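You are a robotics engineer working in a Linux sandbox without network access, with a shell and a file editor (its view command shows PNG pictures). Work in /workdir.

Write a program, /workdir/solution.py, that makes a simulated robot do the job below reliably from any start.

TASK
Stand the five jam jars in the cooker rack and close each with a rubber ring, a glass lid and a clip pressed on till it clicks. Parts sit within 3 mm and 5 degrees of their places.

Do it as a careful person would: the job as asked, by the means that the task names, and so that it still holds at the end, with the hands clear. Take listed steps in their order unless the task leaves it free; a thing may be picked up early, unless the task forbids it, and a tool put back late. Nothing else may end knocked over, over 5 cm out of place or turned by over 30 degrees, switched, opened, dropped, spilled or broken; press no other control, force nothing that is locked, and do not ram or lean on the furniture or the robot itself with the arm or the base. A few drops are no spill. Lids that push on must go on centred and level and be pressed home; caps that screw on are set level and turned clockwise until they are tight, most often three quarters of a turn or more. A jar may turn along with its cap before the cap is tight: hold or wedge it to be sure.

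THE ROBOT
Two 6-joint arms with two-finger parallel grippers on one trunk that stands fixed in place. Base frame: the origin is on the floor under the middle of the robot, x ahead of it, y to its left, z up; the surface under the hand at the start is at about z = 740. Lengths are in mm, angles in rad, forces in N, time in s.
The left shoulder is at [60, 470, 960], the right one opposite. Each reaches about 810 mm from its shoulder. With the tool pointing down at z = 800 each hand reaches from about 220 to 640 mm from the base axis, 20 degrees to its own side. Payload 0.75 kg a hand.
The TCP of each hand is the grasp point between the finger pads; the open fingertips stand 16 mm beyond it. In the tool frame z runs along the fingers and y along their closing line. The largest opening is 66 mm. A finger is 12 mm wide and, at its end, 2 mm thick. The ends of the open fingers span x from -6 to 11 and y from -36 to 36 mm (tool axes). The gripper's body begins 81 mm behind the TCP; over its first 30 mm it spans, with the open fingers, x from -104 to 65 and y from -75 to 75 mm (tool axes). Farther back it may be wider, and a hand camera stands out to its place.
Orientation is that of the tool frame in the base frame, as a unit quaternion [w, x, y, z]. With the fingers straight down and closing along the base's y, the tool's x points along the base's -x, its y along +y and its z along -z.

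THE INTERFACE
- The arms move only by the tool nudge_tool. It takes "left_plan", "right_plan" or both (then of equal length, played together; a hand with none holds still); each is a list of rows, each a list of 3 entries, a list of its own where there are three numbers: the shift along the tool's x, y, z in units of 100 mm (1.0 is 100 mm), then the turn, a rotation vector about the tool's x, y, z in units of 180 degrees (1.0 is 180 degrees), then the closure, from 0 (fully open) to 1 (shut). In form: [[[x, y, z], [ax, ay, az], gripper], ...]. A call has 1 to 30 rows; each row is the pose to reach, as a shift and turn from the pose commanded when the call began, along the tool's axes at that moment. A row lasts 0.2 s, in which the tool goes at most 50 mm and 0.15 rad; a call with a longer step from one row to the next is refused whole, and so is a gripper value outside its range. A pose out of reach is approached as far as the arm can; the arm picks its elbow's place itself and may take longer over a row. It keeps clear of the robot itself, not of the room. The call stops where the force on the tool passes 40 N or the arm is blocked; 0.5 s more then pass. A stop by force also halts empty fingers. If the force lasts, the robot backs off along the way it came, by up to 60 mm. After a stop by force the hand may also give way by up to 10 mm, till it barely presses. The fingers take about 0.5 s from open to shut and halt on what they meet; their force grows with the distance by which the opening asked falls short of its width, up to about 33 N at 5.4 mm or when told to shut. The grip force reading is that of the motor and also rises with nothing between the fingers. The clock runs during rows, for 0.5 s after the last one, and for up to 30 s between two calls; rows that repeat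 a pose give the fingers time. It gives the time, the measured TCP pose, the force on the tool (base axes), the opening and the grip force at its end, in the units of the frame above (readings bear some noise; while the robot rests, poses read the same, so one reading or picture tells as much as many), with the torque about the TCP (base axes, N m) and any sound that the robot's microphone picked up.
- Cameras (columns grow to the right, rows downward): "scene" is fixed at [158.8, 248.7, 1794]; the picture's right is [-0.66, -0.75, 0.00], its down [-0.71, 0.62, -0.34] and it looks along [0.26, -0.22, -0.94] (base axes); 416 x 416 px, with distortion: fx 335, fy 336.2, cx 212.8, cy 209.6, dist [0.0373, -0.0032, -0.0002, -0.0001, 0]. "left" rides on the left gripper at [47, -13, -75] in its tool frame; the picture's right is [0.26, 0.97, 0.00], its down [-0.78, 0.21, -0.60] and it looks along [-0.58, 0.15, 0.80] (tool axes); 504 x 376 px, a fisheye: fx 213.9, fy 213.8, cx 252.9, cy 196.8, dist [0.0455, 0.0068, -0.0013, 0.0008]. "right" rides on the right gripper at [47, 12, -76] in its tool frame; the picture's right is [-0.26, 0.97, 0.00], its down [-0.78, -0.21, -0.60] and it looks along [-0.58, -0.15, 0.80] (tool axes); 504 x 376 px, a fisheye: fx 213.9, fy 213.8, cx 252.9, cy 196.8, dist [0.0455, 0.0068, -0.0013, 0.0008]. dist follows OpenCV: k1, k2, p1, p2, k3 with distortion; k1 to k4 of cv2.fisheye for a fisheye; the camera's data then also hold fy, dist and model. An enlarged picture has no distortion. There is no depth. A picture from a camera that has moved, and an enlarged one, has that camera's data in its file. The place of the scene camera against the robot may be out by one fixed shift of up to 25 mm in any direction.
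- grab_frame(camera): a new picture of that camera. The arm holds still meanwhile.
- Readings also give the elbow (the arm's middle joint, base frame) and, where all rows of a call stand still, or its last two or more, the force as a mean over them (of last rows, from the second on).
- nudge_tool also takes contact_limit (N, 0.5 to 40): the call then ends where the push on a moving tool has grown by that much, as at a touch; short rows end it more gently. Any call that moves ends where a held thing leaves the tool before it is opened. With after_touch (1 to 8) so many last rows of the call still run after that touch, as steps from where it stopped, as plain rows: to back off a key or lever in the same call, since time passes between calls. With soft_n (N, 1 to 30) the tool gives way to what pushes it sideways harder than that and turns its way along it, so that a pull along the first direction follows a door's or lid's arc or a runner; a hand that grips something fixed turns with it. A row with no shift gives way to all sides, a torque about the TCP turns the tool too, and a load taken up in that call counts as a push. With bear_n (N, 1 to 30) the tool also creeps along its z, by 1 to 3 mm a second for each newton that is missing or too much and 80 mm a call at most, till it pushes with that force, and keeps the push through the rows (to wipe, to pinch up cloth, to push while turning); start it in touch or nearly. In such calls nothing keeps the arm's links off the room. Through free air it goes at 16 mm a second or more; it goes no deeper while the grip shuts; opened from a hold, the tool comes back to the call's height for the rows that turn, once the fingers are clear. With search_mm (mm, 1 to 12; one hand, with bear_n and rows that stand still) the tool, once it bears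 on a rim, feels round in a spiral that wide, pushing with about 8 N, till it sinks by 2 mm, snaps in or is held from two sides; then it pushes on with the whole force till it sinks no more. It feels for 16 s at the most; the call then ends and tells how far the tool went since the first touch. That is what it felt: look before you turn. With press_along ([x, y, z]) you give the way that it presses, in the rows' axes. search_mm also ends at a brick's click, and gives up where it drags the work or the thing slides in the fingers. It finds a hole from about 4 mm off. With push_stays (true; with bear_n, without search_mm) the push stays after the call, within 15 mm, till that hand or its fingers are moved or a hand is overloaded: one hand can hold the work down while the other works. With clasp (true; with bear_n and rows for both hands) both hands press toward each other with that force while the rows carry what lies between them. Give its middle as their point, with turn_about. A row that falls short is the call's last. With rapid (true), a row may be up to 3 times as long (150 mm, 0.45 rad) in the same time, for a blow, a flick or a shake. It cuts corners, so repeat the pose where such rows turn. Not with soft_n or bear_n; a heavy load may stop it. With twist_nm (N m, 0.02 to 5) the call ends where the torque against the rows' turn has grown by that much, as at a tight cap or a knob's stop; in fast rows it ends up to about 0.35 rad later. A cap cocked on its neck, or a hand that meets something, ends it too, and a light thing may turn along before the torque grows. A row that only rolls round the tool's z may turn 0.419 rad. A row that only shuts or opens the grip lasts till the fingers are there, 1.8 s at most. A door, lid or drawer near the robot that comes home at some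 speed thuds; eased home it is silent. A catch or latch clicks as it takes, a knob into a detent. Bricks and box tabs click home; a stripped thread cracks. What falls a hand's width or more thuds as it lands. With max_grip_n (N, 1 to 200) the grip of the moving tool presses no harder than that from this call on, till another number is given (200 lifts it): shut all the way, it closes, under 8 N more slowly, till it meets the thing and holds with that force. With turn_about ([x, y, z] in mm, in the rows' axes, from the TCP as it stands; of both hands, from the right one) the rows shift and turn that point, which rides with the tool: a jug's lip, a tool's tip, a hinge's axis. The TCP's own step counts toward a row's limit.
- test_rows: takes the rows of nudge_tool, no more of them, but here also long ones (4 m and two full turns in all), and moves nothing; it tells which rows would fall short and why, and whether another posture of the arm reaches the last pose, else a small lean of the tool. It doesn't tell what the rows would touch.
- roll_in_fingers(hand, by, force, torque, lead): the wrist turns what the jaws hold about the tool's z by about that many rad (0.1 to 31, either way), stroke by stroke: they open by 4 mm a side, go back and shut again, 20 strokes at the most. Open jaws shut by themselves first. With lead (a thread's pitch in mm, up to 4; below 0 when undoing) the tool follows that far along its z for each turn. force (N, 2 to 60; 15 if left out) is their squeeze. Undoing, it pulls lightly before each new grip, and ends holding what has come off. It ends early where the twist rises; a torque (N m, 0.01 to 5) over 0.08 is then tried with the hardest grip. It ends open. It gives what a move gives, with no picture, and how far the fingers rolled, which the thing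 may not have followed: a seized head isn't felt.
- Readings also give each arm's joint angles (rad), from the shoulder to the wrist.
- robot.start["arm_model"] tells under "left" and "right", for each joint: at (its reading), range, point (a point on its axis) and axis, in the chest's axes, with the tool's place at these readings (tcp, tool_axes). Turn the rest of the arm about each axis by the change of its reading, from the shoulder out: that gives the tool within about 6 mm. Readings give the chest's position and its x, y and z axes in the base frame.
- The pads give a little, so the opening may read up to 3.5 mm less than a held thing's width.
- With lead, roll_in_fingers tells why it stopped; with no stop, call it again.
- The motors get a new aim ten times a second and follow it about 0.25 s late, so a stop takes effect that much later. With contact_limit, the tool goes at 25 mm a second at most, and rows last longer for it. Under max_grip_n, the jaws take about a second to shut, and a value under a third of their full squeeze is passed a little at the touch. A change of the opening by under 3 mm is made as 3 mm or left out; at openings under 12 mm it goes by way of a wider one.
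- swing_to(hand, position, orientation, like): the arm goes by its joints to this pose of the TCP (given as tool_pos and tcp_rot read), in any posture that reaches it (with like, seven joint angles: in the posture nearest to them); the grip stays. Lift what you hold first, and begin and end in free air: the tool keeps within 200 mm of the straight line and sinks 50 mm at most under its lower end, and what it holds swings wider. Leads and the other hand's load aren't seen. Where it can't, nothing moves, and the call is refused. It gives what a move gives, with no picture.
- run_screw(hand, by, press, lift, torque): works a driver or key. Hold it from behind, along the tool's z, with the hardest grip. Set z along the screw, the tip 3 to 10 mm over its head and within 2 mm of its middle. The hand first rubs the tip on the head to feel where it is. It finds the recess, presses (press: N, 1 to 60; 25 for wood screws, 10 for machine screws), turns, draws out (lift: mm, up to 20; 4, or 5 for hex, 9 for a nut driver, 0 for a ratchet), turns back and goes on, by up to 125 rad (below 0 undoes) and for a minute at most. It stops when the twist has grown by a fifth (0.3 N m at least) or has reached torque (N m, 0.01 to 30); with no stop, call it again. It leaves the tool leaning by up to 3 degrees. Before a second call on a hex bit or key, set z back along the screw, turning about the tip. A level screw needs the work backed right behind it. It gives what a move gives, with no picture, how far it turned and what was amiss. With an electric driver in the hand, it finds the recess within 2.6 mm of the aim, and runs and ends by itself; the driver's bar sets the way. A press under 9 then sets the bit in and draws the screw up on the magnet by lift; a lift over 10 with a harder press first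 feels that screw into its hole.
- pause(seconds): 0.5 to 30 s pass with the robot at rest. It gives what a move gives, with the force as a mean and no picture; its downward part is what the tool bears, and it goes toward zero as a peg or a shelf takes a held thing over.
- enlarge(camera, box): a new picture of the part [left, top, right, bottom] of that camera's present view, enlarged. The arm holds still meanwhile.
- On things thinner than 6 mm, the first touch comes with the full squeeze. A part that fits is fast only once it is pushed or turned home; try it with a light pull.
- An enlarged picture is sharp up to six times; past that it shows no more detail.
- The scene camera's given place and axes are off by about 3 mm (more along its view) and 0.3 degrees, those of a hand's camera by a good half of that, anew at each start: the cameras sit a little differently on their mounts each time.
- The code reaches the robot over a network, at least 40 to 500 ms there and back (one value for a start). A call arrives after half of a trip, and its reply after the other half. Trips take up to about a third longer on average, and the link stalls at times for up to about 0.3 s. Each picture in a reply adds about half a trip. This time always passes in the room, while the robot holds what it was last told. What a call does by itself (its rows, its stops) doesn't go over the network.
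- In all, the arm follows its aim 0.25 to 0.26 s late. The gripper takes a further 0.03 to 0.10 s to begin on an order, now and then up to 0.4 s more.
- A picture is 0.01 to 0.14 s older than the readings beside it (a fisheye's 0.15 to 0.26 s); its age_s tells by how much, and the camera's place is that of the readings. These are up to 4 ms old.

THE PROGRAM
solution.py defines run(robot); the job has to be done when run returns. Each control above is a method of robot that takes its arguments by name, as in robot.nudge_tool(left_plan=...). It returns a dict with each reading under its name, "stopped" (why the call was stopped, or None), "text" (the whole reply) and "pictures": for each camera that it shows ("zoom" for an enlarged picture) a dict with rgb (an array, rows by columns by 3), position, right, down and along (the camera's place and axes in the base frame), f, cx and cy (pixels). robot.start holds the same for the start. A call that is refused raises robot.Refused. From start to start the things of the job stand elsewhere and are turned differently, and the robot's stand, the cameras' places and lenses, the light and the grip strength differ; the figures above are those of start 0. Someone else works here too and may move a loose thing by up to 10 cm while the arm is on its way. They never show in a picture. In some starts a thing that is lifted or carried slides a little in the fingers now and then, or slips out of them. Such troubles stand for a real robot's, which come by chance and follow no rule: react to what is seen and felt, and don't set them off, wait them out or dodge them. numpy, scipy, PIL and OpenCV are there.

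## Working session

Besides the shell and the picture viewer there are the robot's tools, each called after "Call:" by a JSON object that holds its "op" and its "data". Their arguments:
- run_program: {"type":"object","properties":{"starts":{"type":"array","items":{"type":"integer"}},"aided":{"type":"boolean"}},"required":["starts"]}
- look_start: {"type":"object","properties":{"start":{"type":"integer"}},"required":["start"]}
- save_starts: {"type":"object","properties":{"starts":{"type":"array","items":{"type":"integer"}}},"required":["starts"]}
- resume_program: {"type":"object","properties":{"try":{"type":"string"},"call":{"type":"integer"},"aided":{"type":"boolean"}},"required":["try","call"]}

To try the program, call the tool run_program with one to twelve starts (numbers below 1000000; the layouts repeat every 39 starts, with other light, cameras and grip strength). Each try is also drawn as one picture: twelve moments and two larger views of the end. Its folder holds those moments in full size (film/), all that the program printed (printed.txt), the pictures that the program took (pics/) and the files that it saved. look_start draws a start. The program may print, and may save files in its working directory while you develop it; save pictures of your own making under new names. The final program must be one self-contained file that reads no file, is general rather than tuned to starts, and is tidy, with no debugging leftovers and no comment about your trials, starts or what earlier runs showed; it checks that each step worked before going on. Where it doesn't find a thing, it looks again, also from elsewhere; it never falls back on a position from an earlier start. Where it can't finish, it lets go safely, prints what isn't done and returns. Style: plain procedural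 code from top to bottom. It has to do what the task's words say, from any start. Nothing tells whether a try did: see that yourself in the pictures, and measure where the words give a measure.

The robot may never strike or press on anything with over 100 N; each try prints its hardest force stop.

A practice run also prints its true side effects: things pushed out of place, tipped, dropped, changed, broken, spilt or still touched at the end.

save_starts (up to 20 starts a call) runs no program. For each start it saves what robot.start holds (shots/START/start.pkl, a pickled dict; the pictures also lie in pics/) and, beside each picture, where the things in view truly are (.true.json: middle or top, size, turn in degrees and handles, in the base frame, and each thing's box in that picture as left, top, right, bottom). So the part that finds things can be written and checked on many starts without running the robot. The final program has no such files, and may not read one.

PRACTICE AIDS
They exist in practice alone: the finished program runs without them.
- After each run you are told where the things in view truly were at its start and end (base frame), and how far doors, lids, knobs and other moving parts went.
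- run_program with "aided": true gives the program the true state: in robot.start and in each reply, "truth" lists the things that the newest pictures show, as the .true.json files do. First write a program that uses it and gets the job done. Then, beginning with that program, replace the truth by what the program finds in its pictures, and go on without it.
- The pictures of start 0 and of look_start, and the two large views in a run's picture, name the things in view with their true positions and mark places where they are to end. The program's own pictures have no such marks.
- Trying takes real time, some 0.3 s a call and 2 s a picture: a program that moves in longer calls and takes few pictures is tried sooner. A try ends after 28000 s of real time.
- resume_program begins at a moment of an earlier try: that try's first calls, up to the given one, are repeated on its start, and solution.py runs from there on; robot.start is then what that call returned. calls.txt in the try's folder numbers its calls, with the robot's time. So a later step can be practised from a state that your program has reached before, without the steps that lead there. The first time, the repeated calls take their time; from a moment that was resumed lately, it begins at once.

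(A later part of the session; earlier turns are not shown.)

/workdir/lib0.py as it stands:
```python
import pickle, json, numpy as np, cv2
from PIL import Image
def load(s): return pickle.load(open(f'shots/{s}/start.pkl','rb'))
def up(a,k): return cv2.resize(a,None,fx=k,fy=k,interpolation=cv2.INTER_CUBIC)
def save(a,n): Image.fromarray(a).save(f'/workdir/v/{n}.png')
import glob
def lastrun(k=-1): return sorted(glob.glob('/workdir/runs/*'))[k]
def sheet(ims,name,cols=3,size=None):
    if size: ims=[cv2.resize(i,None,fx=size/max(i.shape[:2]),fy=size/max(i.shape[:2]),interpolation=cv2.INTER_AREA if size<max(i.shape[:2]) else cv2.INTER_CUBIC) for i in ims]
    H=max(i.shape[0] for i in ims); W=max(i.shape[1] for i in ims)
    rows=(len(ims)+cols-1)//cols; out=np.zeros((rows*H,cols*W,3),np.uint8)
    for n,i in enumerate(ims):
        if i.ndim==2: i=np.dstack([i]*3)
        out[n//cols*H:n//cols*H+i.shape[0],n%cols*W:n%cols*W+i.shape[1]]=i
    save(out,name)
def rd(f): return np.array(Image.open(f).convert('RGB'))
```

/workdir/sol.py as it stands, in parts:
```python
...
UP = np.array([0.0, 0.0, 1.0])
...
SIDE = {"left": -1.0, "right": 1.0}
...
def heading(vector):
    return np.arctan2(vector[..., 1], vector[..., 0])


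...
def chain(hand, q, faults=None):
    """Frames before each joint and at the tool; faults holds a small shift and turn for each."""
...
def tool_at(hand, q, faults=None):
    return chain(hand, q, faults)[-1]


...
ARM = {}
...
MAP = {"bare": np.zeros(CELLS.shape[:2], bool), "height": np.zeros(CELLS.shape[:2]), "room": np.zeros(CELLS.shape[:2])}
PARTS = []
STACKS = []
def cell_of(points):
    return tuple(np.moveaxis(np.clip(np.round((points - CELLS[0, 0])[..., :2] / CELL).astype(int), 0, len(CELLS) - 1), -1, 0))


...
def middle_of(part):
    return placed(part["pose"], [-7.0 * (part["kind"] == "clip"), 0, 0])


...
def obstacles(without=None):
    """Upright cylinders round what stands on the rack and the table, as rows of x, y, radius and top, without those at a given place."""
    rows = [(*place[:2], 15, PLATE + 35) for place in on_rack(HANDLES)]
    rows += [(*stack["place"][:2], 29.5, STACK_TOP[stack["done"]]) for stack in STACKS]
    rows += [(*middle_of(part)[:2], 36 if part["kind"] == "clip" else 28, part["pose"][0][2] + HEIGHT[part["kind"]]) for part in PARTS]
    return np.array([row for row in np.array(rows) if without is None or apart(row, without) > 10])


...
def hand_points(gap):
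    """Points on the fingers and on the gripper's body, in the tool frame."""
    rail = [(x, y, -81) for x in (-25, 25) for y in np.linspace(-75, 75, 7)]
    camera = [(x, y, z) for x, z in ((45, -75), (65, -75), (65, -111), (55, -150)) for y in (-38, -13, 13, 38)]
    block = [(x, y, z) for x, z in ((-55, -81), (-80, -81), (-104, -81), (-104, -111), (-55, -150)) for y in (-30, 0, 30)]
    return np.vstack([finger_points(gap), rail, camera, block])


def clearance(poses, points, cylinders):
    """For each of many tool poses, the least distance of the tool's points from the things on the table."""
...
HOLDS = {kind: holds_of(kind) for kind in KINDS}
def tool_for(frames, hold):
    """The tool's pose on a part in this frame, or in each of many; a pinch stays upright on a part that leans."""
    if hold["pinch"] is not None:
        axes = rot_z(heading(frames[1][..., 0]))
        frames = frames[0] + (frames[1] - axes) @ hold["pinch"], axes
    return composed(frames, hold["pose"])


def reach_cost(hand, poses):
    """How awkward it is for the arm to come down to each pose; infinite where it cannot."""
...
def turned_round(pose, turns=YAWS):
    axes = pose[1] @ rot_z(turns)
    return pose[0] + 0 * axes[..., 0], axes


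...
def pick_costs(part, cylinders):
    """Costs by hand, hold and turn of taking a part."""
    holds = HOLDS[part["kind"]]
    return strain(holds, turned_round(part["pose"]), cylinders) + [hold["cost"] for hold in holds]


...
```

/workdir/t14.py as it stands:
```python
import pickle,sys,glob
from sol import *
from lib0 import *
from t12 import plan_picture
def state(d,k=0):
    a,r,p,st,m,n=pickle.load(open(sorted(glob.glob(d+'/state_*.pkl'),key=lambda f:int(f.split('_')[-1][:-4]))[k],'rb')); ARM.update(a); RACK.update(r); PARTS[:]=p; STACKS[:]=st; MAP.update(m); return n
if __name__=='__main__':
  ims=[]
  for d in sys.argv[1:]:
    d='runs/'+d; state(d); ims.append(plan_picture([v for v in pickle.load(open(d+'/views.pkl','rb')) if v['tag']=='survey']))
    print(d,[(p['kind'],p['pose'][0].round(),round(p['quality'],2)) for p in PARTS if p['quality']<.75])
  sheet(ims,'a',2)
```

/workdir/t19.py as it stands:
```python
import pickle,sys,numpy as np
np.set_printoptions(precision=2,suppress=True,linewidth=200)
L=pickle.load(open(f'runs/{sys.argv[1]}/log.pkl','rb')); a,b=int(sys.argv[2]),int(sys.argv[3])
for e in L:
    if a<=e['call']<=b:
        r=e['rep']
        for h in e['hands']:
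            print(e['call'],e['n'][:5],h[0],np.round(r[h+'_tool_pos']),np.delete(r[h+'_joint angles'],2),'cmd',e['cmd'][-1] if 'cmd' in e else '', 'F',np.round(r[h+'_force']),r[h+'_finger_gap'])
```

View /workdir/v/a.png

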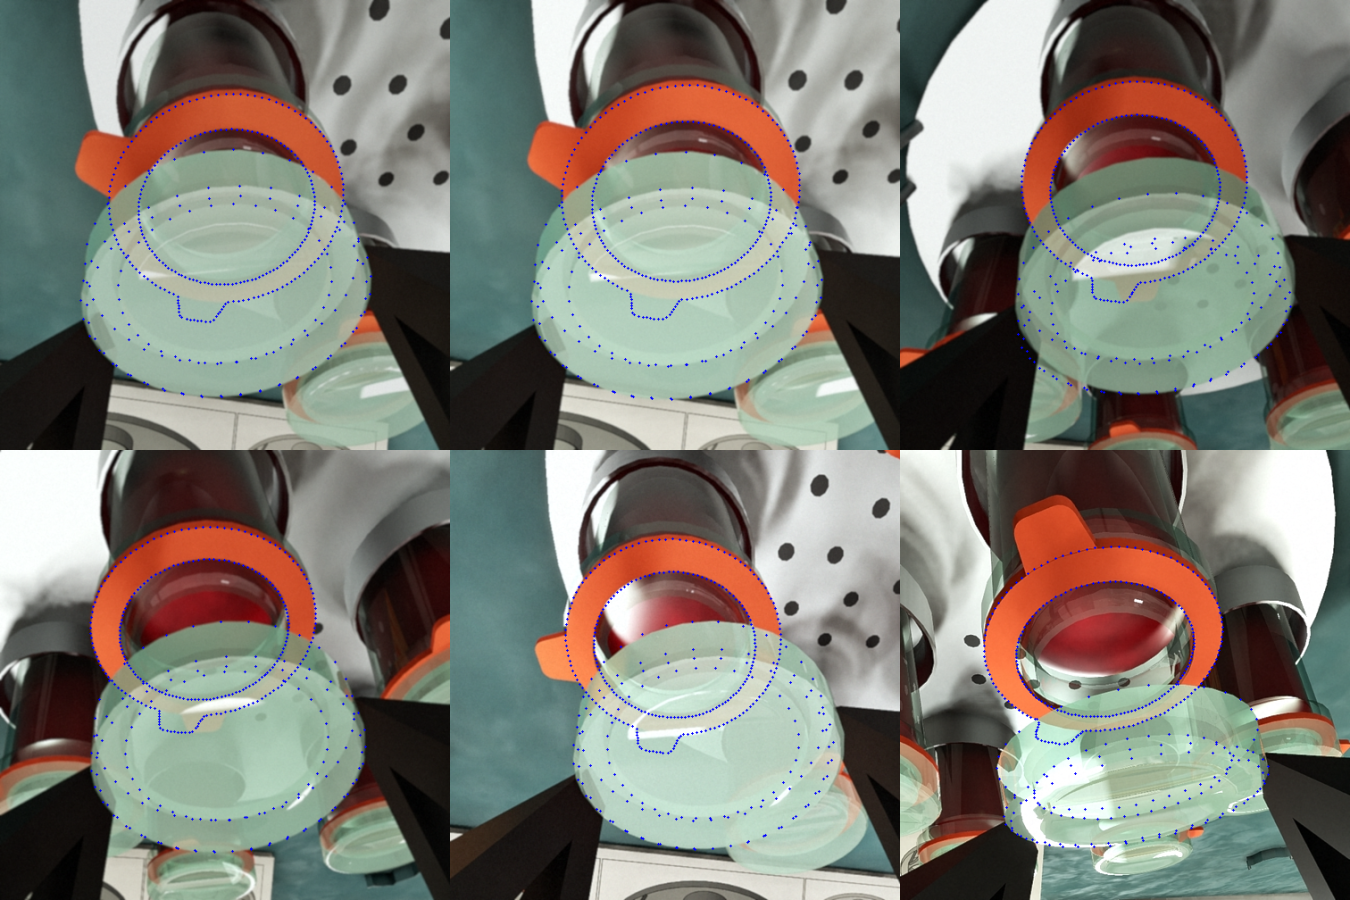

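```bash
cd /workdir && python3 t19.py 026_start2 697 705 | cut -c1-160; grep -h "grip " runs/026_start*/out.txt | sed 's/[][]/ /g' | awk '{k=$3; n[k]++; d=sqrt($6*$6+$7*$7); s[k]+=d; if(d>m[k])m[k]=d; z[k]+=$8; if(d>3.5) print} END{for(k in n) print k,n[k],s[k]/n[k],m[k],z[k]/n[k]}'; grep -B2 "^\[693\]" runs/026_start6/out.txt; sed -n '/^\[5[12][0-9]\]/p' runs/026_start0/out.txt; grep -E "ring" runs/026_start3/out.txt | grep -v under | cut -c1-110 | head -60
```

```text
697 nudge r [ 308. -386.  896.] [ 0.48 -0.    2.19 -0.22  1.19  2.43] cmd [ 0.48 -0.02  2.19 -0.22  1.19  2.44] F [ 3.  2. -0.] 66.0
698 nudge r [ 311. -386.  806.] [ 0.48  0.23  2.28 -0.28  0.87  2.55] cmd [ 0.48  0.23  2.28 -0.28  0.87  2.55] F [1. 1. 2.] 66.0
700 nudge r [ 306. -387.  790.] [ 0.48  0.27  2.29 -0.28  0.83  2.56] cmd [ 0.49  0.27  2.29 -0.29  0.83  2.57] F [1. 0. 0.] 66.0
701 nudge r [ 305. -388.  781.] [ 0.48  0.31  2.29 -0.3   0.8   2.58] cmd [ 0.49  0.3   2.29 -0.3   0.8   2.58] F [-0. -0.  1.] 66.0
702 nudge r [ 305. -388.  771.] [ 0.48  0.34  2.29 -0.3   0.77  2.58] cmd [ 0.49  0.33  2.29 -0.31  0.77  2.6 ] F [-2. -2.  1.] 66.0
703 nudge r [ 311. -385.  760.] [ 0.48  0.38  2.28 -0.32  0.73  2.61] cmd [ 0.49  0.38  2.27 -0.32  0.73  2.62] F [-3. -2.  2.] 66.0
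704 nudge r [ 312. -385.  760.] [ 0.48  0.38  2.28 -0.32  0.73  2.62] cmd [ 0.49  0.38  2.27 -0.32  0.73  2.62] F [-2. -0.  5.] 54.6
705 nudge r [ 314. -385.  792.] [ 0.48  0.28  2.27 -0.29  0.84  2.58] cmd [ 0.49  0.26  2.26 -0.29  0.84  2.57] F [-0. -1. -4.] 54.6
 492  grip lid 54.6 miss  3.1 2.  1.1  F  -3.5 -1.5  2.2 
 520  grip lid 54.6 miss  4.3 2.7 1.   F  -1.9 -1.5  1.9 
 578  grip lid 54.9 miss   3.6 -0.2 -0.2  F  -2.7  0.1  1.3 
 842  grip lid 54.5 miss   4.  -0.2  0.2  F  -1.8  0.2  1.2 
 704  grip lid 54.6 miss  6.2 3.2 0.9  F  -2.2 -0.7  3.9 
 882  grip clip 1.4 miss  3.8 0.  0.1  F  -1.4 -0.2  3.1 
 445  grip lid 54.7 miss  2.9 2.2 0.3  F  -1.8 -1.8  1.7 
 424  grip lid 54.6 miss   2.2 -3.4  1.   F  -1.4  2.9  1.4 
clip 51 1.14835 3.8 0.0862745
jar 43 0.708975 3.04138 -0.204651
lid 54 1.7334 6.97711 0.390741
ring 51 1.02906 2.83196 -0.184314
[686]     on lid 0.69 [-0.2  0.8  0.4] deg [0. 0. 0.]
[686] MOVE clip left 8 17 4.4 [279.7 107.5 740. ] -> [410. 340. 740.] relay
[693]   sight clip 0.98 [-0.6 -0.1  0.8] deg [ 0.   0.  -0.2]
[512]   sight lid 0.78 [-0.1  0.2 -0.2] deg [0. 0. 0.]
[520] grip lid 54.6 miss [4.3 2.7 1. ] F [-1.9 -1.5  1.9]
[526]   HELD WIDE lid 0.19 [ 1.4  4.5 -4. ] deg [ 2.5 -4.   0.5]
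[526]   under ring 0.53 [-0.   0.4 -0.1] deg [0. 0. 0.]
[526] PUT FAILED 54.6
[271] MOVE ring right 32 30 4.28 [ 542.4 -278.4  760. ] -> [463.1  81.9 808. ] seat
[278]   sight ring 0.99 [1.1 1.  0.7] deg [  0.    0.  164.9]
[285] grip ring 12.0 miss [2.2 1.7 1.3] F [-4.1 -2.1  1.9]
[291]   held ring 0.75 [-0.3  1.9  0.6] deg [-0.2 -0.6  0.5]
[300]   sight ring 0.99 [0.4 0.2 0.2] deg [  -0.   -0. -150.]
[300] MOVE ring left 20 30 0.46 [463.7  82.6 808.2] -> [578.6 170.8 808. ] seat
[307]   sight ring 0.99 [-0.1 -0.  -0. ] deg [  -0.    -0.  -151.1]
[314] grip ring 11.1 miss [-0.7  0.3  0.4] F [-1.8  2.4  2.1]
[320]   held ring 0.89 [ 0.9 -1.5  1.1] deg [-0.4 -0.6  0.3]
[329]   sight ring 0.99 [ 2.  -3.4  3.7] deg [ 7.1  3.6 -0.1]
[329] MOVE ring left 20 30 0.43 [580.2 167.4 811.7] -> [578.6 170.8 808. ] seat
[334]   sight ring 0.98 [-0.7  1.3  1.1] deg [ 7.8  4.2 -0.1]
[342] grip ring 11.1 miss [-2.2  0.1 -2.5] F [-6.3  3.1  1.4]
[348]   held ring 0.69 [-1.3  0.1  0.4] deg [-0.9 -0.7 -0.2]
[359]   held ring 0.59 [-2.7 -1.3  0.4] deg [-0.3 -0.5 -1.9]
[368]   sight ring 0.98 [ 3.1 -0.9  4. ] deg [-0.2  9.9 -0.4]
[368] MOVE ring left 20 30 0.96 [581.3 169.9 812. ] -> [578.6 170.8 808. ] seat
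[373]   sight ring 0.99 [-0.3 -0.   0.4] deg [ 11.3   5.3 129.5]
[379] grip ring 12.3 miss [-0.2 -0.   0.8] F [ 2.  -0.3  3.1]
[385]   held ring 0.94 [ 0.3 -0.1  0.6] deg [-0.8 -0.1  0.9]
[394]   sight ring 0.96 [ 1.1 -0.3  0.6] deg [  0.   0. 120.]
[394] MOVE ring right 32 30 5.77 [ 622.5 -149.1  760. ] -> [463.1  81.9 808. ] seat
[401]   sight ring 0.99 [-0.4  0.3  0.7] deg [  -0.    -0.  -160.3]
[408] grip ring 12.0 miss [ 1.3 -0.3  2.1] F [-1.8 -1.2  2. ]
[414]   held ring 0.93 [0.9 0.4 0.9] deg [-0.4 -0.7  0.4]
[423]   sight ring 0.99 [-0.   0.2  0.4] deg [  -0.   -0. -150.]
[423] MOVE ring left 32 30 1.73 [463.9  85.9 808.4] -> [606.1  88.7 808. ] seat
[430]   sight ring 0.99 [-0.3 -0.5 -0.5] deg [0. 0. 0.]
[437] grip ring 10.5 miss [-0.9 -1.3 -0.4] F [ 1.1 -1.8  1.2]
[443]   held ring 0.7 [ 0.7 -1.6  1.9] deg [-1.2 -1.4  0.1]
[452]   sight ring 0.98 [-0.1  0.9  0.4] deg [  0.   0. 165.]
[452] MOVE ring right 32 30 4.45 [ 621.1 -321.1  760. ] -> [463.1  81.9 808. ] seat
[459]   sight ring 0.99 [0.9 0.5 0.7] deg [  -0.    -0.  -175.1]
[468] grip ring 11.4 miss [-0.2  0.4 -0.2] F [-2.1 -0.8  1.3]
[474]   held ring 0.96 [0.3 0.4 0.5] deg [-0.6 -0.8  0.7]
[483]   sight ring 1.0 [ 0.3 -0.4  0.2] deg [  -0.   -0. -150.]
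[483] MOVE ring left 20 30 0.24 [463.4  85.5 808.2] -> [487.1 169.6 808. ] seat
[490]   sight ring 0.99 [ 0.4 -0.3 -0.1] deg [  -0.    -0.  -152.9]
[496] grip ring 11.7 miss [-0.3 -1.6 -0.6] F [-1.   1.2  1.5]
[502]   held ring 0.86 [-1.1 -0.5  0.4] deg [-0.4 -0.7 -0.8]
[513]   sight ring 0.97 [ 0.3 -1.2  0.6] deg [0. 0. 0.]
[513] MOVE ring right 32 30 1.91 [ 542.3 -192.4  760. ] -> [537.5  31.3 808. ] seat
[520]   sight ring 0.99 [0.5 0.7 0.6] deg [  -0.   -0. -140.]
[528] grip ring 11.1 miss [ 0.4 -0.3 -1.6] F [-1.8 -0.6  1.7]
[534]   held ring 0.96 [0.3 0.1 0.3] deg [ 0.4 -0.4 -0.3]
[545]   sight ring 0.99 [-0.6 -0.3  0.3] deg [  -0.   -0. -150.]
[545] MOVE ring right 32 30 1.1 [ 621.3 -234.4  760. ] -> [463.1  81.9 808. ] seat
[550]   sight ring 0.99 [ 0.7 -0.2  0.9] deg [0. 0. 0.]
[559] grip ring 10.8 miss [-0.7 -1.  -3.4] F [-1.3 -0.7  1.3]
[565]   held ring 0.85 [-0.3  0.4  0.2] deg [-0.1 -0.5  0.2]
[574]   sight ring 1.0 [0.1 1.5 0.2] deg [  -0.   -0. -135.]
```

```bash
cd /workdir && cat > t29.py <<'E'
import pickle,sys
from sol import *
from t14 import state
np.set_printoptions(precision=1,suppress=True,linewidth=200)
d='runs/'+sys.argv[1]; state(d,-1)
for l in pickle.load(open(d+'/log.pkl','rb')):
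    if int(sys.argv[2])<=l['call']<=int(sys.argv[3]) and 'cmd' in l:
        h=l['hand']; print(l['call'],'q',1000*l['q'],tool_at(h,l['q'],ARM[h]['faults'])[0],'F',l['rep'][h+'_force'])
        for c in l['cmd'][-4:]: print('     cmd-q',1000*(c-l['q']))
print(1000*ARM[h]['lag'].T)
E
python3 t29.py 026_start2 701 704; python3 t29.py 026_start0 517 520
```

```text
701 q [ 485.1  306.8 2296.2 -297.8  803.4 2578. ] [ 296.3 -381.5  782. ] F [-0.1, -0.5, 0.7]
     cmd-q [  2.1 -13.3  -1.1   2.8   6.3  -0.4]
     cmd-q [ 2.1 -2.4 -2.7 -1.6 -2.7  6. ]
     cmd-q [ 2.1 -2.4 -2.7 -1.6 -2.7  6. ]
     cmd-q [ 1.7 -2.4 -2.7 -1.6 -2.7  6. ]
702 q [ 483.3  339.1 2294.3 -302.4  775.3 2580.9] [ 296.4 -381.2  772.5] F [-2.1, -2.2, 1.3]
     cmd-q [  3.9 -15.3  -5.6  -3.4   5.1  13.2]
     cmd-q [ 3.9 -5.6 -8.  -6.5 -5.5 18.7]
     cmd-q [ 3.9 -5.6 -8.  -6.5 -5.5 18.7]
     cmd-q [ 3.5 -5.6 -8.  -6.5 -5.5 18.7]
703 q [ 484.9  380.6 2280.5 -319.7  732.4 2612.7] [ 302.3 -377.7  761. ] F [-2.8, -2.1, 2.3]
     cmd-q [  0.7 -14.5  -8.2   1.6   8.4   2.8]
     cmd-q [ 0.8 -4.  -9.3 -2.4 -1.7 10.3]
     cmd-q [ 0.8 -4.  -9.3 -2.4 -1.7 10.3]
     cmd-q [ 0.2 -4.  -9.3 -2.4 -1.7 10.3]
704 q [ 484.5  381.7 2279.3 -321.5  731.5 2622.8] [ 302.9 -377.7  760.8] F [-1.7, -0.1, 5.0]
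     cmd-q [ 0.6 -5.1 -8.1 -0.6 -0.8  0.2]
     cmd-q [ 0.6 -5.1 -8.1 -0.6 -0.8  0.2]
     cmd-q [ 0.6 -5.1 -8.1 -0.6 -0.8  0.2]
[[ -0.1 -26.7  -2.7   2.9  -7.3  -2.5]
 [  6.2  14.7   3.9   1.4  -0.9   6.8]]
517 q [ 585.9  468.8 2038.8 -467.9  825.8 2273.5] [ 367.6 -324.1  771.3] F [-2.9, -2.9, 1.8]
     cmd-q [ 1.4 -8.3 -8.1 -1.7  0.6 -3.1]
     cmd-q [ 1.4 -8.3 -8.1 -1.7  0.6 -3.1]
     cmd-q [ 1.4 -8.3 -8.1 -1.7  0.6 -3.1]
518 q [ 586.2  470.9 2038.9 -468.7  823.9 2275.1] [ 367.5 -324.   770.5] F [-2.3, -2.4, 0.1]
     cmd-q [  1.4  -4.9 -13.6  -3.5   8.2  -1.4]
     cmd-q [  1.4  -4.9 -13.6  -3.5   8.2  -1.4]
     cmd-q [  1.5  -4.9 -13.6  -3.5   8.2  -1.4]
519 q [ 586.   502.3 2026.1 -476.6  809.7 2287.5] [ 369.7 -322.8  761.4] F [-1.9, -1.8, 2.5]
     cmd-q [  1.9 -17.8  -5.   -4.5   1.4   2.2]
     cmd-q [ 1.8 -7.5 -7.4 -8.8 -3.9  7.7]
     cmd-q [ 1.8 -7.5 -7.4 -8.8 -3.9  7.7]
     cmd-q [ 2.  -7.5 -7.4 -8.8 -3.9  7.7]
520 q [ 585.9  503.8 2025.9 -482.4  807.1 2295.3] [ 370.5 -323.   761. ] F [-2.5, -1.4, 0.8]
     cmd-q [ 2.1 -9.  -7.2 -3.  -1.4 -0.2]
     cmd-q [ 2.1 -9.  -7.2 -3.  -1.4 -0.2]
     cmd-q [ 2.1 -9.  -7.2 -3.  -1.4 -0.2]
[[ -0.3 -24.2  -9.   -2.5  -3.7  -1.4]
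 [  5.1  12.2   8.    0.1   3.7   3.8]]
```

```bash
cd /workdir && cat > t30.py <<'E'
import pickle,sys,glob
from sol import *
np.set_printoptions(precision=1,suppress=True,linewidth=200)
for j in (1,2,4):
  print('joint',j)
  for d in sorted(glob.glob('runs/026_start*')):
    L=[l for l in pickle.load(open(d+'/log.pkl','rb'))]
    for h in SIDE:
      X=[];Y=[];prev=None
      for l in L:
        if l.get('hand')!=h: 
            if h in l['hands']: prev=None
            continue
        if 'cmd' in l and prev is not None and len(l['cmd'])>=3 and not l['rep']['stopped'] and abs(l['rep'][h+'_force'][2])<6 and l['rep'][h+'_finger_gap']>65:
            c=np.array(l['cmd'])[:,j]; dq=l['q'][j]-prev[j]
            if abs(dq)>.003 and abs(dq)<.15 and (np.diff(c)*np.sign(dq)>-.0005).all():
                fr=chain(h,l['q']); ax=(fr[j][1])[:,1]
                arm=lambda p: np.cross(p-fr[j][0],-UP)@ax/300
                g1=arm(fr[4][0]); g2=arm(fr[6][0])-g1; w=np.sign(dq)
                X.append([1,g1,g2,w,w*(g1+.4*g2)]); Y.append(1000*(c[-1]-l['q'][j]))
        prev=l.get('q')
      X=np.array(X);Y=np.array(Y); out=[]
      for cols in (((0,3),(1,2,3),(1,2,3,4)) if j<4 else ((0,3),(2,3))):
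        A=X[:,cols]; b=np.linalg.lstsq(A,Y,rcond=None)[0]; out+= [b,round((Y-A@b).std(),2)]
      print(d[-1],h[0],len(Y),*out)
E
python3 t30.py
```

```text
joint 1
0 l 79 [-24.1  15.5] 3.78 [-13.7  -2.3  13.8] 3.17 [-12.8  -5.9   1.6   6.5] 2.96
0 r 49 [-21.3  13.6] 3.14 [-13.8   5.5  11.4] 3.04 [-12.6  -1.7   2.4   5.3] 2.83
1 l 32 [-23.3  17. ] 3.09 [-13.7  -4.   14.7] 2.61 [-11.4  -9.6 -13.2  15.9] 1.53
1 r 115 [-21.4  13.6] 2.88 [-13.8   1.8  12.3] 2.08 [-13.2  -1.7   5.    4.4] 1.86
2 l 96 [-23.5  15.6] 3.34 [-14.   -3.9  12.7] 2.78 [-13.2  -5.4   3.3   5.6] 2.49
2 r 43 [-20.9  14.8] 4.8 [-13.3  -0.4  11.6] 4.36 [-13.   -0.9   9.6   1.3] 4.34
3 l 114 [-23.5  14.6] 4.08 [-13.5  -1.3  13.6] 3.46 [-13.1  -4.    3.1   5.9] 3.11
3 r 21 [-24.1  16.9] 2.93 [-13.7  -2.5  14.4] 3.16 [-11.  -14.1 -13.4  14.4] 2.62
4 l 73 [-21.9  13.6] 4.35 [-12.9  -4.7  11.5] 3.14 [-12.8  -5.1   9.3   1.3] 3.12
4 r 41 [-22.   15.3] 4.02 [-14.1  -5.   12.2] 3.27 [-13.4  -2.7   3.9   5.6] 2.94
5 l 73 [-24.3  15.6] 4.14 [-14.3  -0.3  14.9] 2.97 [-13.3  -5.4  -0.5   8.4] 2.58
5 r 71 [-21.9  14. ] 3.05 [-13.6   2.2  12.9] 2.58 [-12.8  -4.5   1.6   6.5] 2.36
6 l 86 [-22.4  15.1] 3.81 [-13.6  -2.8  12.8] 3.04 [-13.1  -4.3   5.6   4.3] 2.83
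6 r 36 [-24.   16.3] 8.46 [-15.3   3.5  13.9] 6.74 [-17.1  13.7  27.6  -7.7] 6.51
7 l 89 [-22.5  14.5] 3.63 [-14.   -0.   12.7] 2.89 [-13.2  -4.6   3.1   5.7] 2.51
7 r 36 [-23.   15.4] 3.8 [-13.1  -6.4  11.7] 3.76 [-12.   -9.   -0.1   6.7] 3.38
joint 2
0 l 64 [-9.2  5.9] 4.99 [-10.3  -4.3   5.8] 4.42 [-10.3  -4.6   6.7  -1. ] 4.41
0 r 40 [-9.6  6.1] 8.2 [-11.7 -10.5   5.1] 7.01 [-11.5  -9.9   2.7   3. ] 6.98
1 l 24 [-9.   3.7] 4.98 [-10.2   0.6   3.1] 5.01 [-16.9  14.6  36.4 -33.5] 4.5
1 r 94 [-10.1   6.2] 4.59 [-12.   -2.4   5.9] 4.1 [-11.9  -1.9   1.1   5.6] 4.0
2 l 76 [-9.2  4.8] 4.78 [-11.   -2.9   4.4] 4.38 [-11.   -2.1   2.9   1.9] 4.37
2 r 38 [-9.7  8.3] 8.58 [-11.4  -7.3   6.9] 7.99 [-12.1  -6.6  10.8  -4.6] 7.94
3 l 90 [-10.1   4.6] 5.99 [-11.2  -4.2   4.2] 5.69 [-11.3  -4.6   5.8  -1.8] 5.68
3 r 23 [-9.3  5.1] 4.87 [-9.3 -8.8  4. ] 3.62 [-9.5 -9.3  6.3 -2.5] 3.58
4 l 54 [-9.7  4.3] 5.52 [-10.6  -6.5   3.8] 5.06 [-10.6  -6.7   5.   -1.4] 5.05
4 r 35 [-7.8  5.4] 6.73 [-9.6 -7.5  4.1] 6.19 [-10.9  -9.9  11.9  -9.7] 6.01
5 l 55 [-8.5  3.6] 5.74 [-9.2 -2.9  3.5] 5.67 [-9.2 -3.1  4.7 -1.3] 5.67
5 r 61 [-9.3  5.5] 4.99 [-10.8  -3.9   5.4] 4.53 [-10.8  -3.5   4.2   1.4] 4.52
6 l 68 [-9.7  4.2] 6.0 [-11.7  -3.5   3.9] 5.6 [-11.7  -3.5   3.9   0.1] 5.6
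6 r 35 [-6.   1.4] 16.09 [ -5.6 -10.3   0.4] 16.03 [ -6.6 -12.9   9.4 -10.7] 15.91
7 l 73 [-7.5  5.3] 4.89 [-9.3 -5.5  4.7] 4.26 [-9.3 -5.5  4.6  0.1] 4.26
7 r 35 [-9.2  6.6] 6.49 [-10.8  -2.7   5.7] 6.06 [-10.6  -2.    3.7   2.3] 6.04
joint 4
0 l 79 [0.1 0.8] 4.4 [-7.3  1.7] 3.67
0 r 47 [ 0.6 -0.2] 4.65 [ 2.6 -0.6] 4.64
1 l 33 [-1.  -3.8] 4.59 [-6.2 -2.7] 4.46
1 r 121 [-1.2  1.4] 4.23 [-8.4  1.9] 4.04
2 l 101 [-0.2  0.5] 4.48 [-8.6  1.7] 3.96
2 r 44 [-0.1 -0.5] 6.22 [ 3.4 -1. ] 6.19
3 l 119 [-0.4 -0.6] 4.4 [-5.5 -0.2] 4.11
3 r 24 [-0.4 -2.5] 4.88 [-6.7 -0.7] 4.7
4 l 72 [-0.7 -0.5] 4.89 [-9.6  0.7] 4.24
4 r 41 [-0.2  0.2] 3.67 [-5.7  1.1] 3.59
5 l 72 [-2.7 -0.1] 5.46 [-10.6   1.4] 4.92
5 r 68 [-1.1  0.1] 4.36 [-5.6  0.7] 4.23
6 l 89 [-0.2 -0.1] 5.02 [-9.1  0.7] 4.48
6 r 37 [-3.4 -3.2] 7.75 [-14.   -0.4] 7.87
7 l 87 [-0.9 -0.4] 4.87 [-8.4  0.4] 4.37
7 r 35 [-0.1 -1.6] 5.36 [-7.6 -0. ] 5.16
```

```bash
cd /workdir && cat > t31.py <<'E'
import pickle,sys
from sol import *
from t14 import state
from lib0 import *
np.set_printoptions(precision=1,suppress=True,linewidth=200)
state('runs/026_start4',-1)
for st in STACKS: st['done']=min(st['done'],2)
p=[p for p in PARTS if p['kind']=='ring'][0]; print(p,np.degrees(heading(p['pose'][1][:,0])),[s['place'] for s in STACKS])
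for name in ('map','nomap'):
    c=pick_costs(p,obstacles(middle_of(p))); print(name,c.min(2))
    if name=='map':
        i,j=cell_of(p['pose'][0]); print(MAP['height'][i-8:i+16:2,j-20:j+21:4].clip(740).astype(int)-740); MAP['height']*=0
V=pickle.load(open('runs/026_start4/views.pkl','rb'))
sheet([v['rgb'] for v in V if v['tag']=='again'],'a',3,450)
E
python3 t31.py
```

```text
{'kind': 'ring', 'pose': (array([ 432.1, -362.5,  760. ]), array([[-0.9, -0.4,  0. ],
       [ 0.4, -0.9,  0. ],
       [ 0. ,  0. ,  1. ]])), 'quality': 0.9652777777777778} 154.00673749375568 [array([491.9, -48.5, 748. ]), array([446.1,  25.9, 748. ]), array([359.5,   5.3, 748. ]), array([354.7, -86. , 748. ]), array([ 436. , -118.5,  748. ])]
map [[inf inf inf inf inf inf inf inf inf inf inf inf inf inf inf inf inf inf inf inf inf inf inf inf inf inf inf inf]
 [0.4 0.5 1.1 1.7 4.1 2.1 2.1 2.6 2.5 2.9 3.4 6.1 2.4 2.2 2.5 3.  3.7 3.1 4.5 5.  2.4 2.2 2.5 3.  3.7 3.3 5.2 5.7]]
[[ 0  0 10 10 10 10  0  0  0  0  0]
 [ 0  0 10 10 10 10 10 10  0  0  0]
 [ 0 10 10 10 10 10 10 10 10 10  0]
 [ 0 10 10 10 10 10 10 10 10 10 10]
 [ 0 10 10 10 10 10 10 10 10 10 10]
 [ 0 10 10 10 10 10 10 10 10 10 10]
 [ 0 10 10 10 10 10 10 10 10 10 10]
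 [ 0 10 10 10 10 10 10 10 10 10 10]
 [ 0 10 10 10 10 10 10 10 10 10 10]
 [ 0 10 10 10 10 10 10 10 10 10 10]
 [ 0 10 10 10 10 10 10 10 10 10 10]
 [ 0 10 10 10 10 10 10 10 10 10 10]]
nomap [[inf inf inf inf inf inf inf inf inf inf inf inf inf inf inf inf inf inf inf inf inf inf inf inf inf inf inf inf]
 [0.4 0.5 1.1 1.7 4.1 2.1 2.1 2.6 2.5 2.9 3.4 6.1 2.4 2.2 2.5 3.  3.7 3.1 4.5 5.  2.4 2.2 2.5 3.  3.7 3.3 5.2 5.7]]
```

View /workdir/v/a.png

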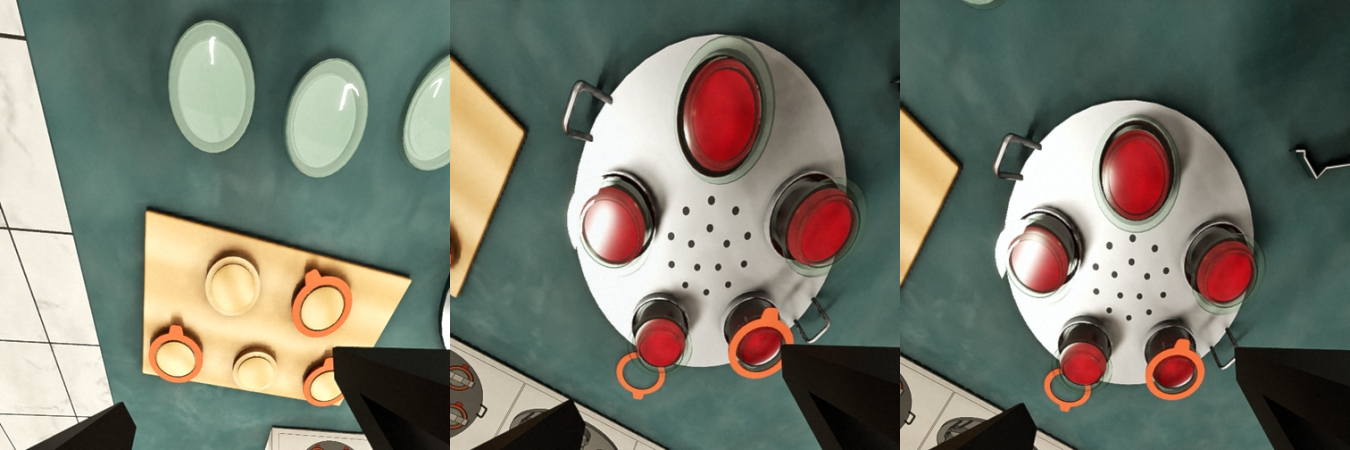

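```bash
cd /workdir && python3 - <<'E'
import re
s=open('t14.py').read()
s=s.replace("glob.glob(d+'/state_*.pkl')","glob.glob(d+'/state_*.pkl')+glob.glob(d+'/end_*.pkl')")
open('t14.py','w').write(s)
E
python3 t31.py | cut -c1-250
```

```text
{'kind': 'ring', 'pose': (array([561.2, -37.5, 740. ]), array([[ 0.9, -0.4,  0. ],
       [ 0.4,  0.9,  0. ],
       [ 0. ,  0. ,  1. ]])), 'quality': 0.9027777777777778} 20.999066874754174 [array([492.6, -49.9, 748. ]), array([446.4,  25.5, 748. ]), array([360.2,   3. , 748. ]), array([354.7, -86. , 748. ]), array([ 435.1, -117.3,  748. ])]
map [[inf inf inf inf inf inf inf inf inf inf inf inf inf inf inf inf inf inf inf inf inf inf inf inf inf inf inf inf]
 [inf inf inf inf inf inf inf inf inf inf inf inf inf inf inf inf inf inf inf inf inf inf inf inf inf inf inf inf]]
[[ 0  0  0  0  0  0  0  0  0  0  0]
 [ 0  0  0  0  0  0  0  0  0  0  0]
 [ 0  0  0  0  0  0  0  0  0  0  0]
 [ 0  0  0  0  0  0  0  0  0  0  0]
 [ 0  0  0  0  0  0  0  0  0  0  0]
 [ 0  0  0  0  0  0  0  0  0  0  0]
 [ 0  0  0  0  0  0  0  0  0  0  0]
 [ 0  0  0  0  0  0  0  0  0  0  0]
 [ 0  0  0  0  0  0  0  0  0  0  0]
 [ 0  0  0  0  0  0  0  0  0  0  0]
 [15  0  0  0  0  0  0  0  0  0  0]
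 [32 30 21 15 15  0  0  0  0  0  0]]
nomap [[inf inf inf inf inf inf inf inf inf inf inf inf inf inf inf inf inf inf inf inf inf inf inf inf inf inf inf inf]
 [inf inf inf inf inf inf inf inf inf inf inf inf inf inf inf inf inf inf inf inf inf inf inf inf inf inf inf inf]]
```

```bash
cd /workdir && cat >> t31.py <<'E'
state('runs/026_start4',-1)
for st in STACKS: st['done']=min(st['done'],2)
cyl=obstacles(middle_of(p)); print(cyl)
for hold in HOLDS['ring'][12:20]:
    poses=tool_for(turned_round(p['pose']),hold)
    print('lean',round(np.degrees(np.arcsin(-hold['pose'][1][2,0]))),'room',(clearance(poses,hand_points(17),cyl)-2).astype(int))
    print('      L', np.minimum(reach_cost('left',poses),99).astype(int)); print('      R', np.minimum(reach_cost('right',poses),99).astype(int))
E
python3 t31.py | tail -32 | cut -c1-200
```

```text
 [ 412.4   74.8   15.   783. ]
 [ 492.6  -49.9   29.5  814. ]
 [ 446.4   25.5   29.5  814. ]
 [ 360.2    3.    29.5  814. ]
 [ 354.7  -86.    29.5  814. ]
 [ 435.1 -117.3   29.5  814. ]
 [ 224.  -323.5   28.   751. ]
 [ 244.5   25.7   36.   754. ]]
lean 8 room [-15   0   3  12  14  18  16  10 -10 -12 -22 -17 -23 -15  -2   4   4   2 -12  -6   5   0   0 -18]
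      L [99 99 99 99 99 99 99 99 99 99 99 99 99 99 99 99 99 99 99 99 99 99 99 99]
      R [99 99 99 99 99 99 99 99 99 99 99 99 99 99 99 99 99 99 99 99 99 99 99 99]
lean 20 room [-38 -38 -42 -30  -8   2  18  21  -8 -12 -15 -22 -19 -22 -12  -4  -8 -11 -11  -4   3   7   0 -38]
      L [99 99 99 99 99 99 99 99 99 99 99 99 99 99 99 99 99 99 99 99 99 99 99 99]
      R [99 99 99 99 99 99 99 99 99 99 99 99 99 99 99 99 99 99 99 99 99 99 99 99]
lean 32 room [ -86  -91 -108 -109  -75  -75  -45   -6   -6  -12  -12  -19  -18  -28  -18  -14  -13  -19  -19   -7   -4   -3  -20  -50]
      L [99 99 99 99 99 99 99 99 99 99 99 99  4  3 99 99 99 99 99 99 99 99 99 99]
      R [99 99 99 99 99 99 99 99 99 99 99 99 99 99 99 99  3  1  0  0  1 99 99 99]
lean 43 room [-105 -135 -165 -174 -156 -147 -123  -63   11  -12  -12  -17  -23  -25  -19  -23  -17  -23  -15  -14   -5    8  -18  -84]
      L [99 99 99 99 99 99 99 99 99 99 99  2  1  1  1 99 99 99 99 99 99 99 99 99]
      R [99 99 99 99 99 99 99 99 99 99 99 99 99 99 99 99  1  0  1 99  0  1 99 99]
lean 53 room [-138 -176 -188 -206 -200 -195 -177 -120  -27  -12  -12  -16  -19  -21  -22  -25  -20  -27  -19  -17   -1    7  -36 -105]
      L [99 99 99 99 99 99 99 99 99 99 99  2  1 99 99  2 99 99 99 99 99 99 99 99]
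      R [99 99 99 99 99 99 99 99 99 99 99 99 99 99 99 99  2  1  2 99  3  1 99 99]
lean 48 room [-130 -164 -176 -194 -187 -170 -151  -92  -10  -12  -12  -19  -22  -23  -20  -28  -17  -27  -16  -14   -1   12  -25  -94]
      L [99 99 99 99 99 99 99 99 99 99 99  2  1 99  3  3 99 99 99 99 99 99 99 99]
      R [99 99 99 99 99 99 99 99 99 99 99 99 99 99 99 99  1  0  2 99  2  1 99 99]
lean 60 room [-155 -201 -204 -231 -220 -220 -212 -155  -48  -12  -12  -12  -19  -27  -23  -24  -23  -25  -23  -20  -14   -6  -50 -119]
      L [99 99 99 99 99 99 99 99 99 99 99  2  1 99 99  3 99 99 99 99 99 99 99 99]
      R [99 99 99 99 99 99 99 99 99 99 99 99 99 99 99 99  2  1  0 99  0  2 99 99]
lean 67 room [-176 -218 -221 -248 -241 -241 -241 -182  -77  -19  -19  -19  -27  -28  -27  -27  -27  -27  -27  -27  -27  -19  -67 -130]
      L [99 99 99 99 99 99 99 99 99 99 99  4  1 99  1  4 99 99 99 99 99 99 99 99]
      R [99 99 99 99 99 99 99 99 99 99 99 99 99 99 99 99  4  2  0  0  0  2 99 99]
```

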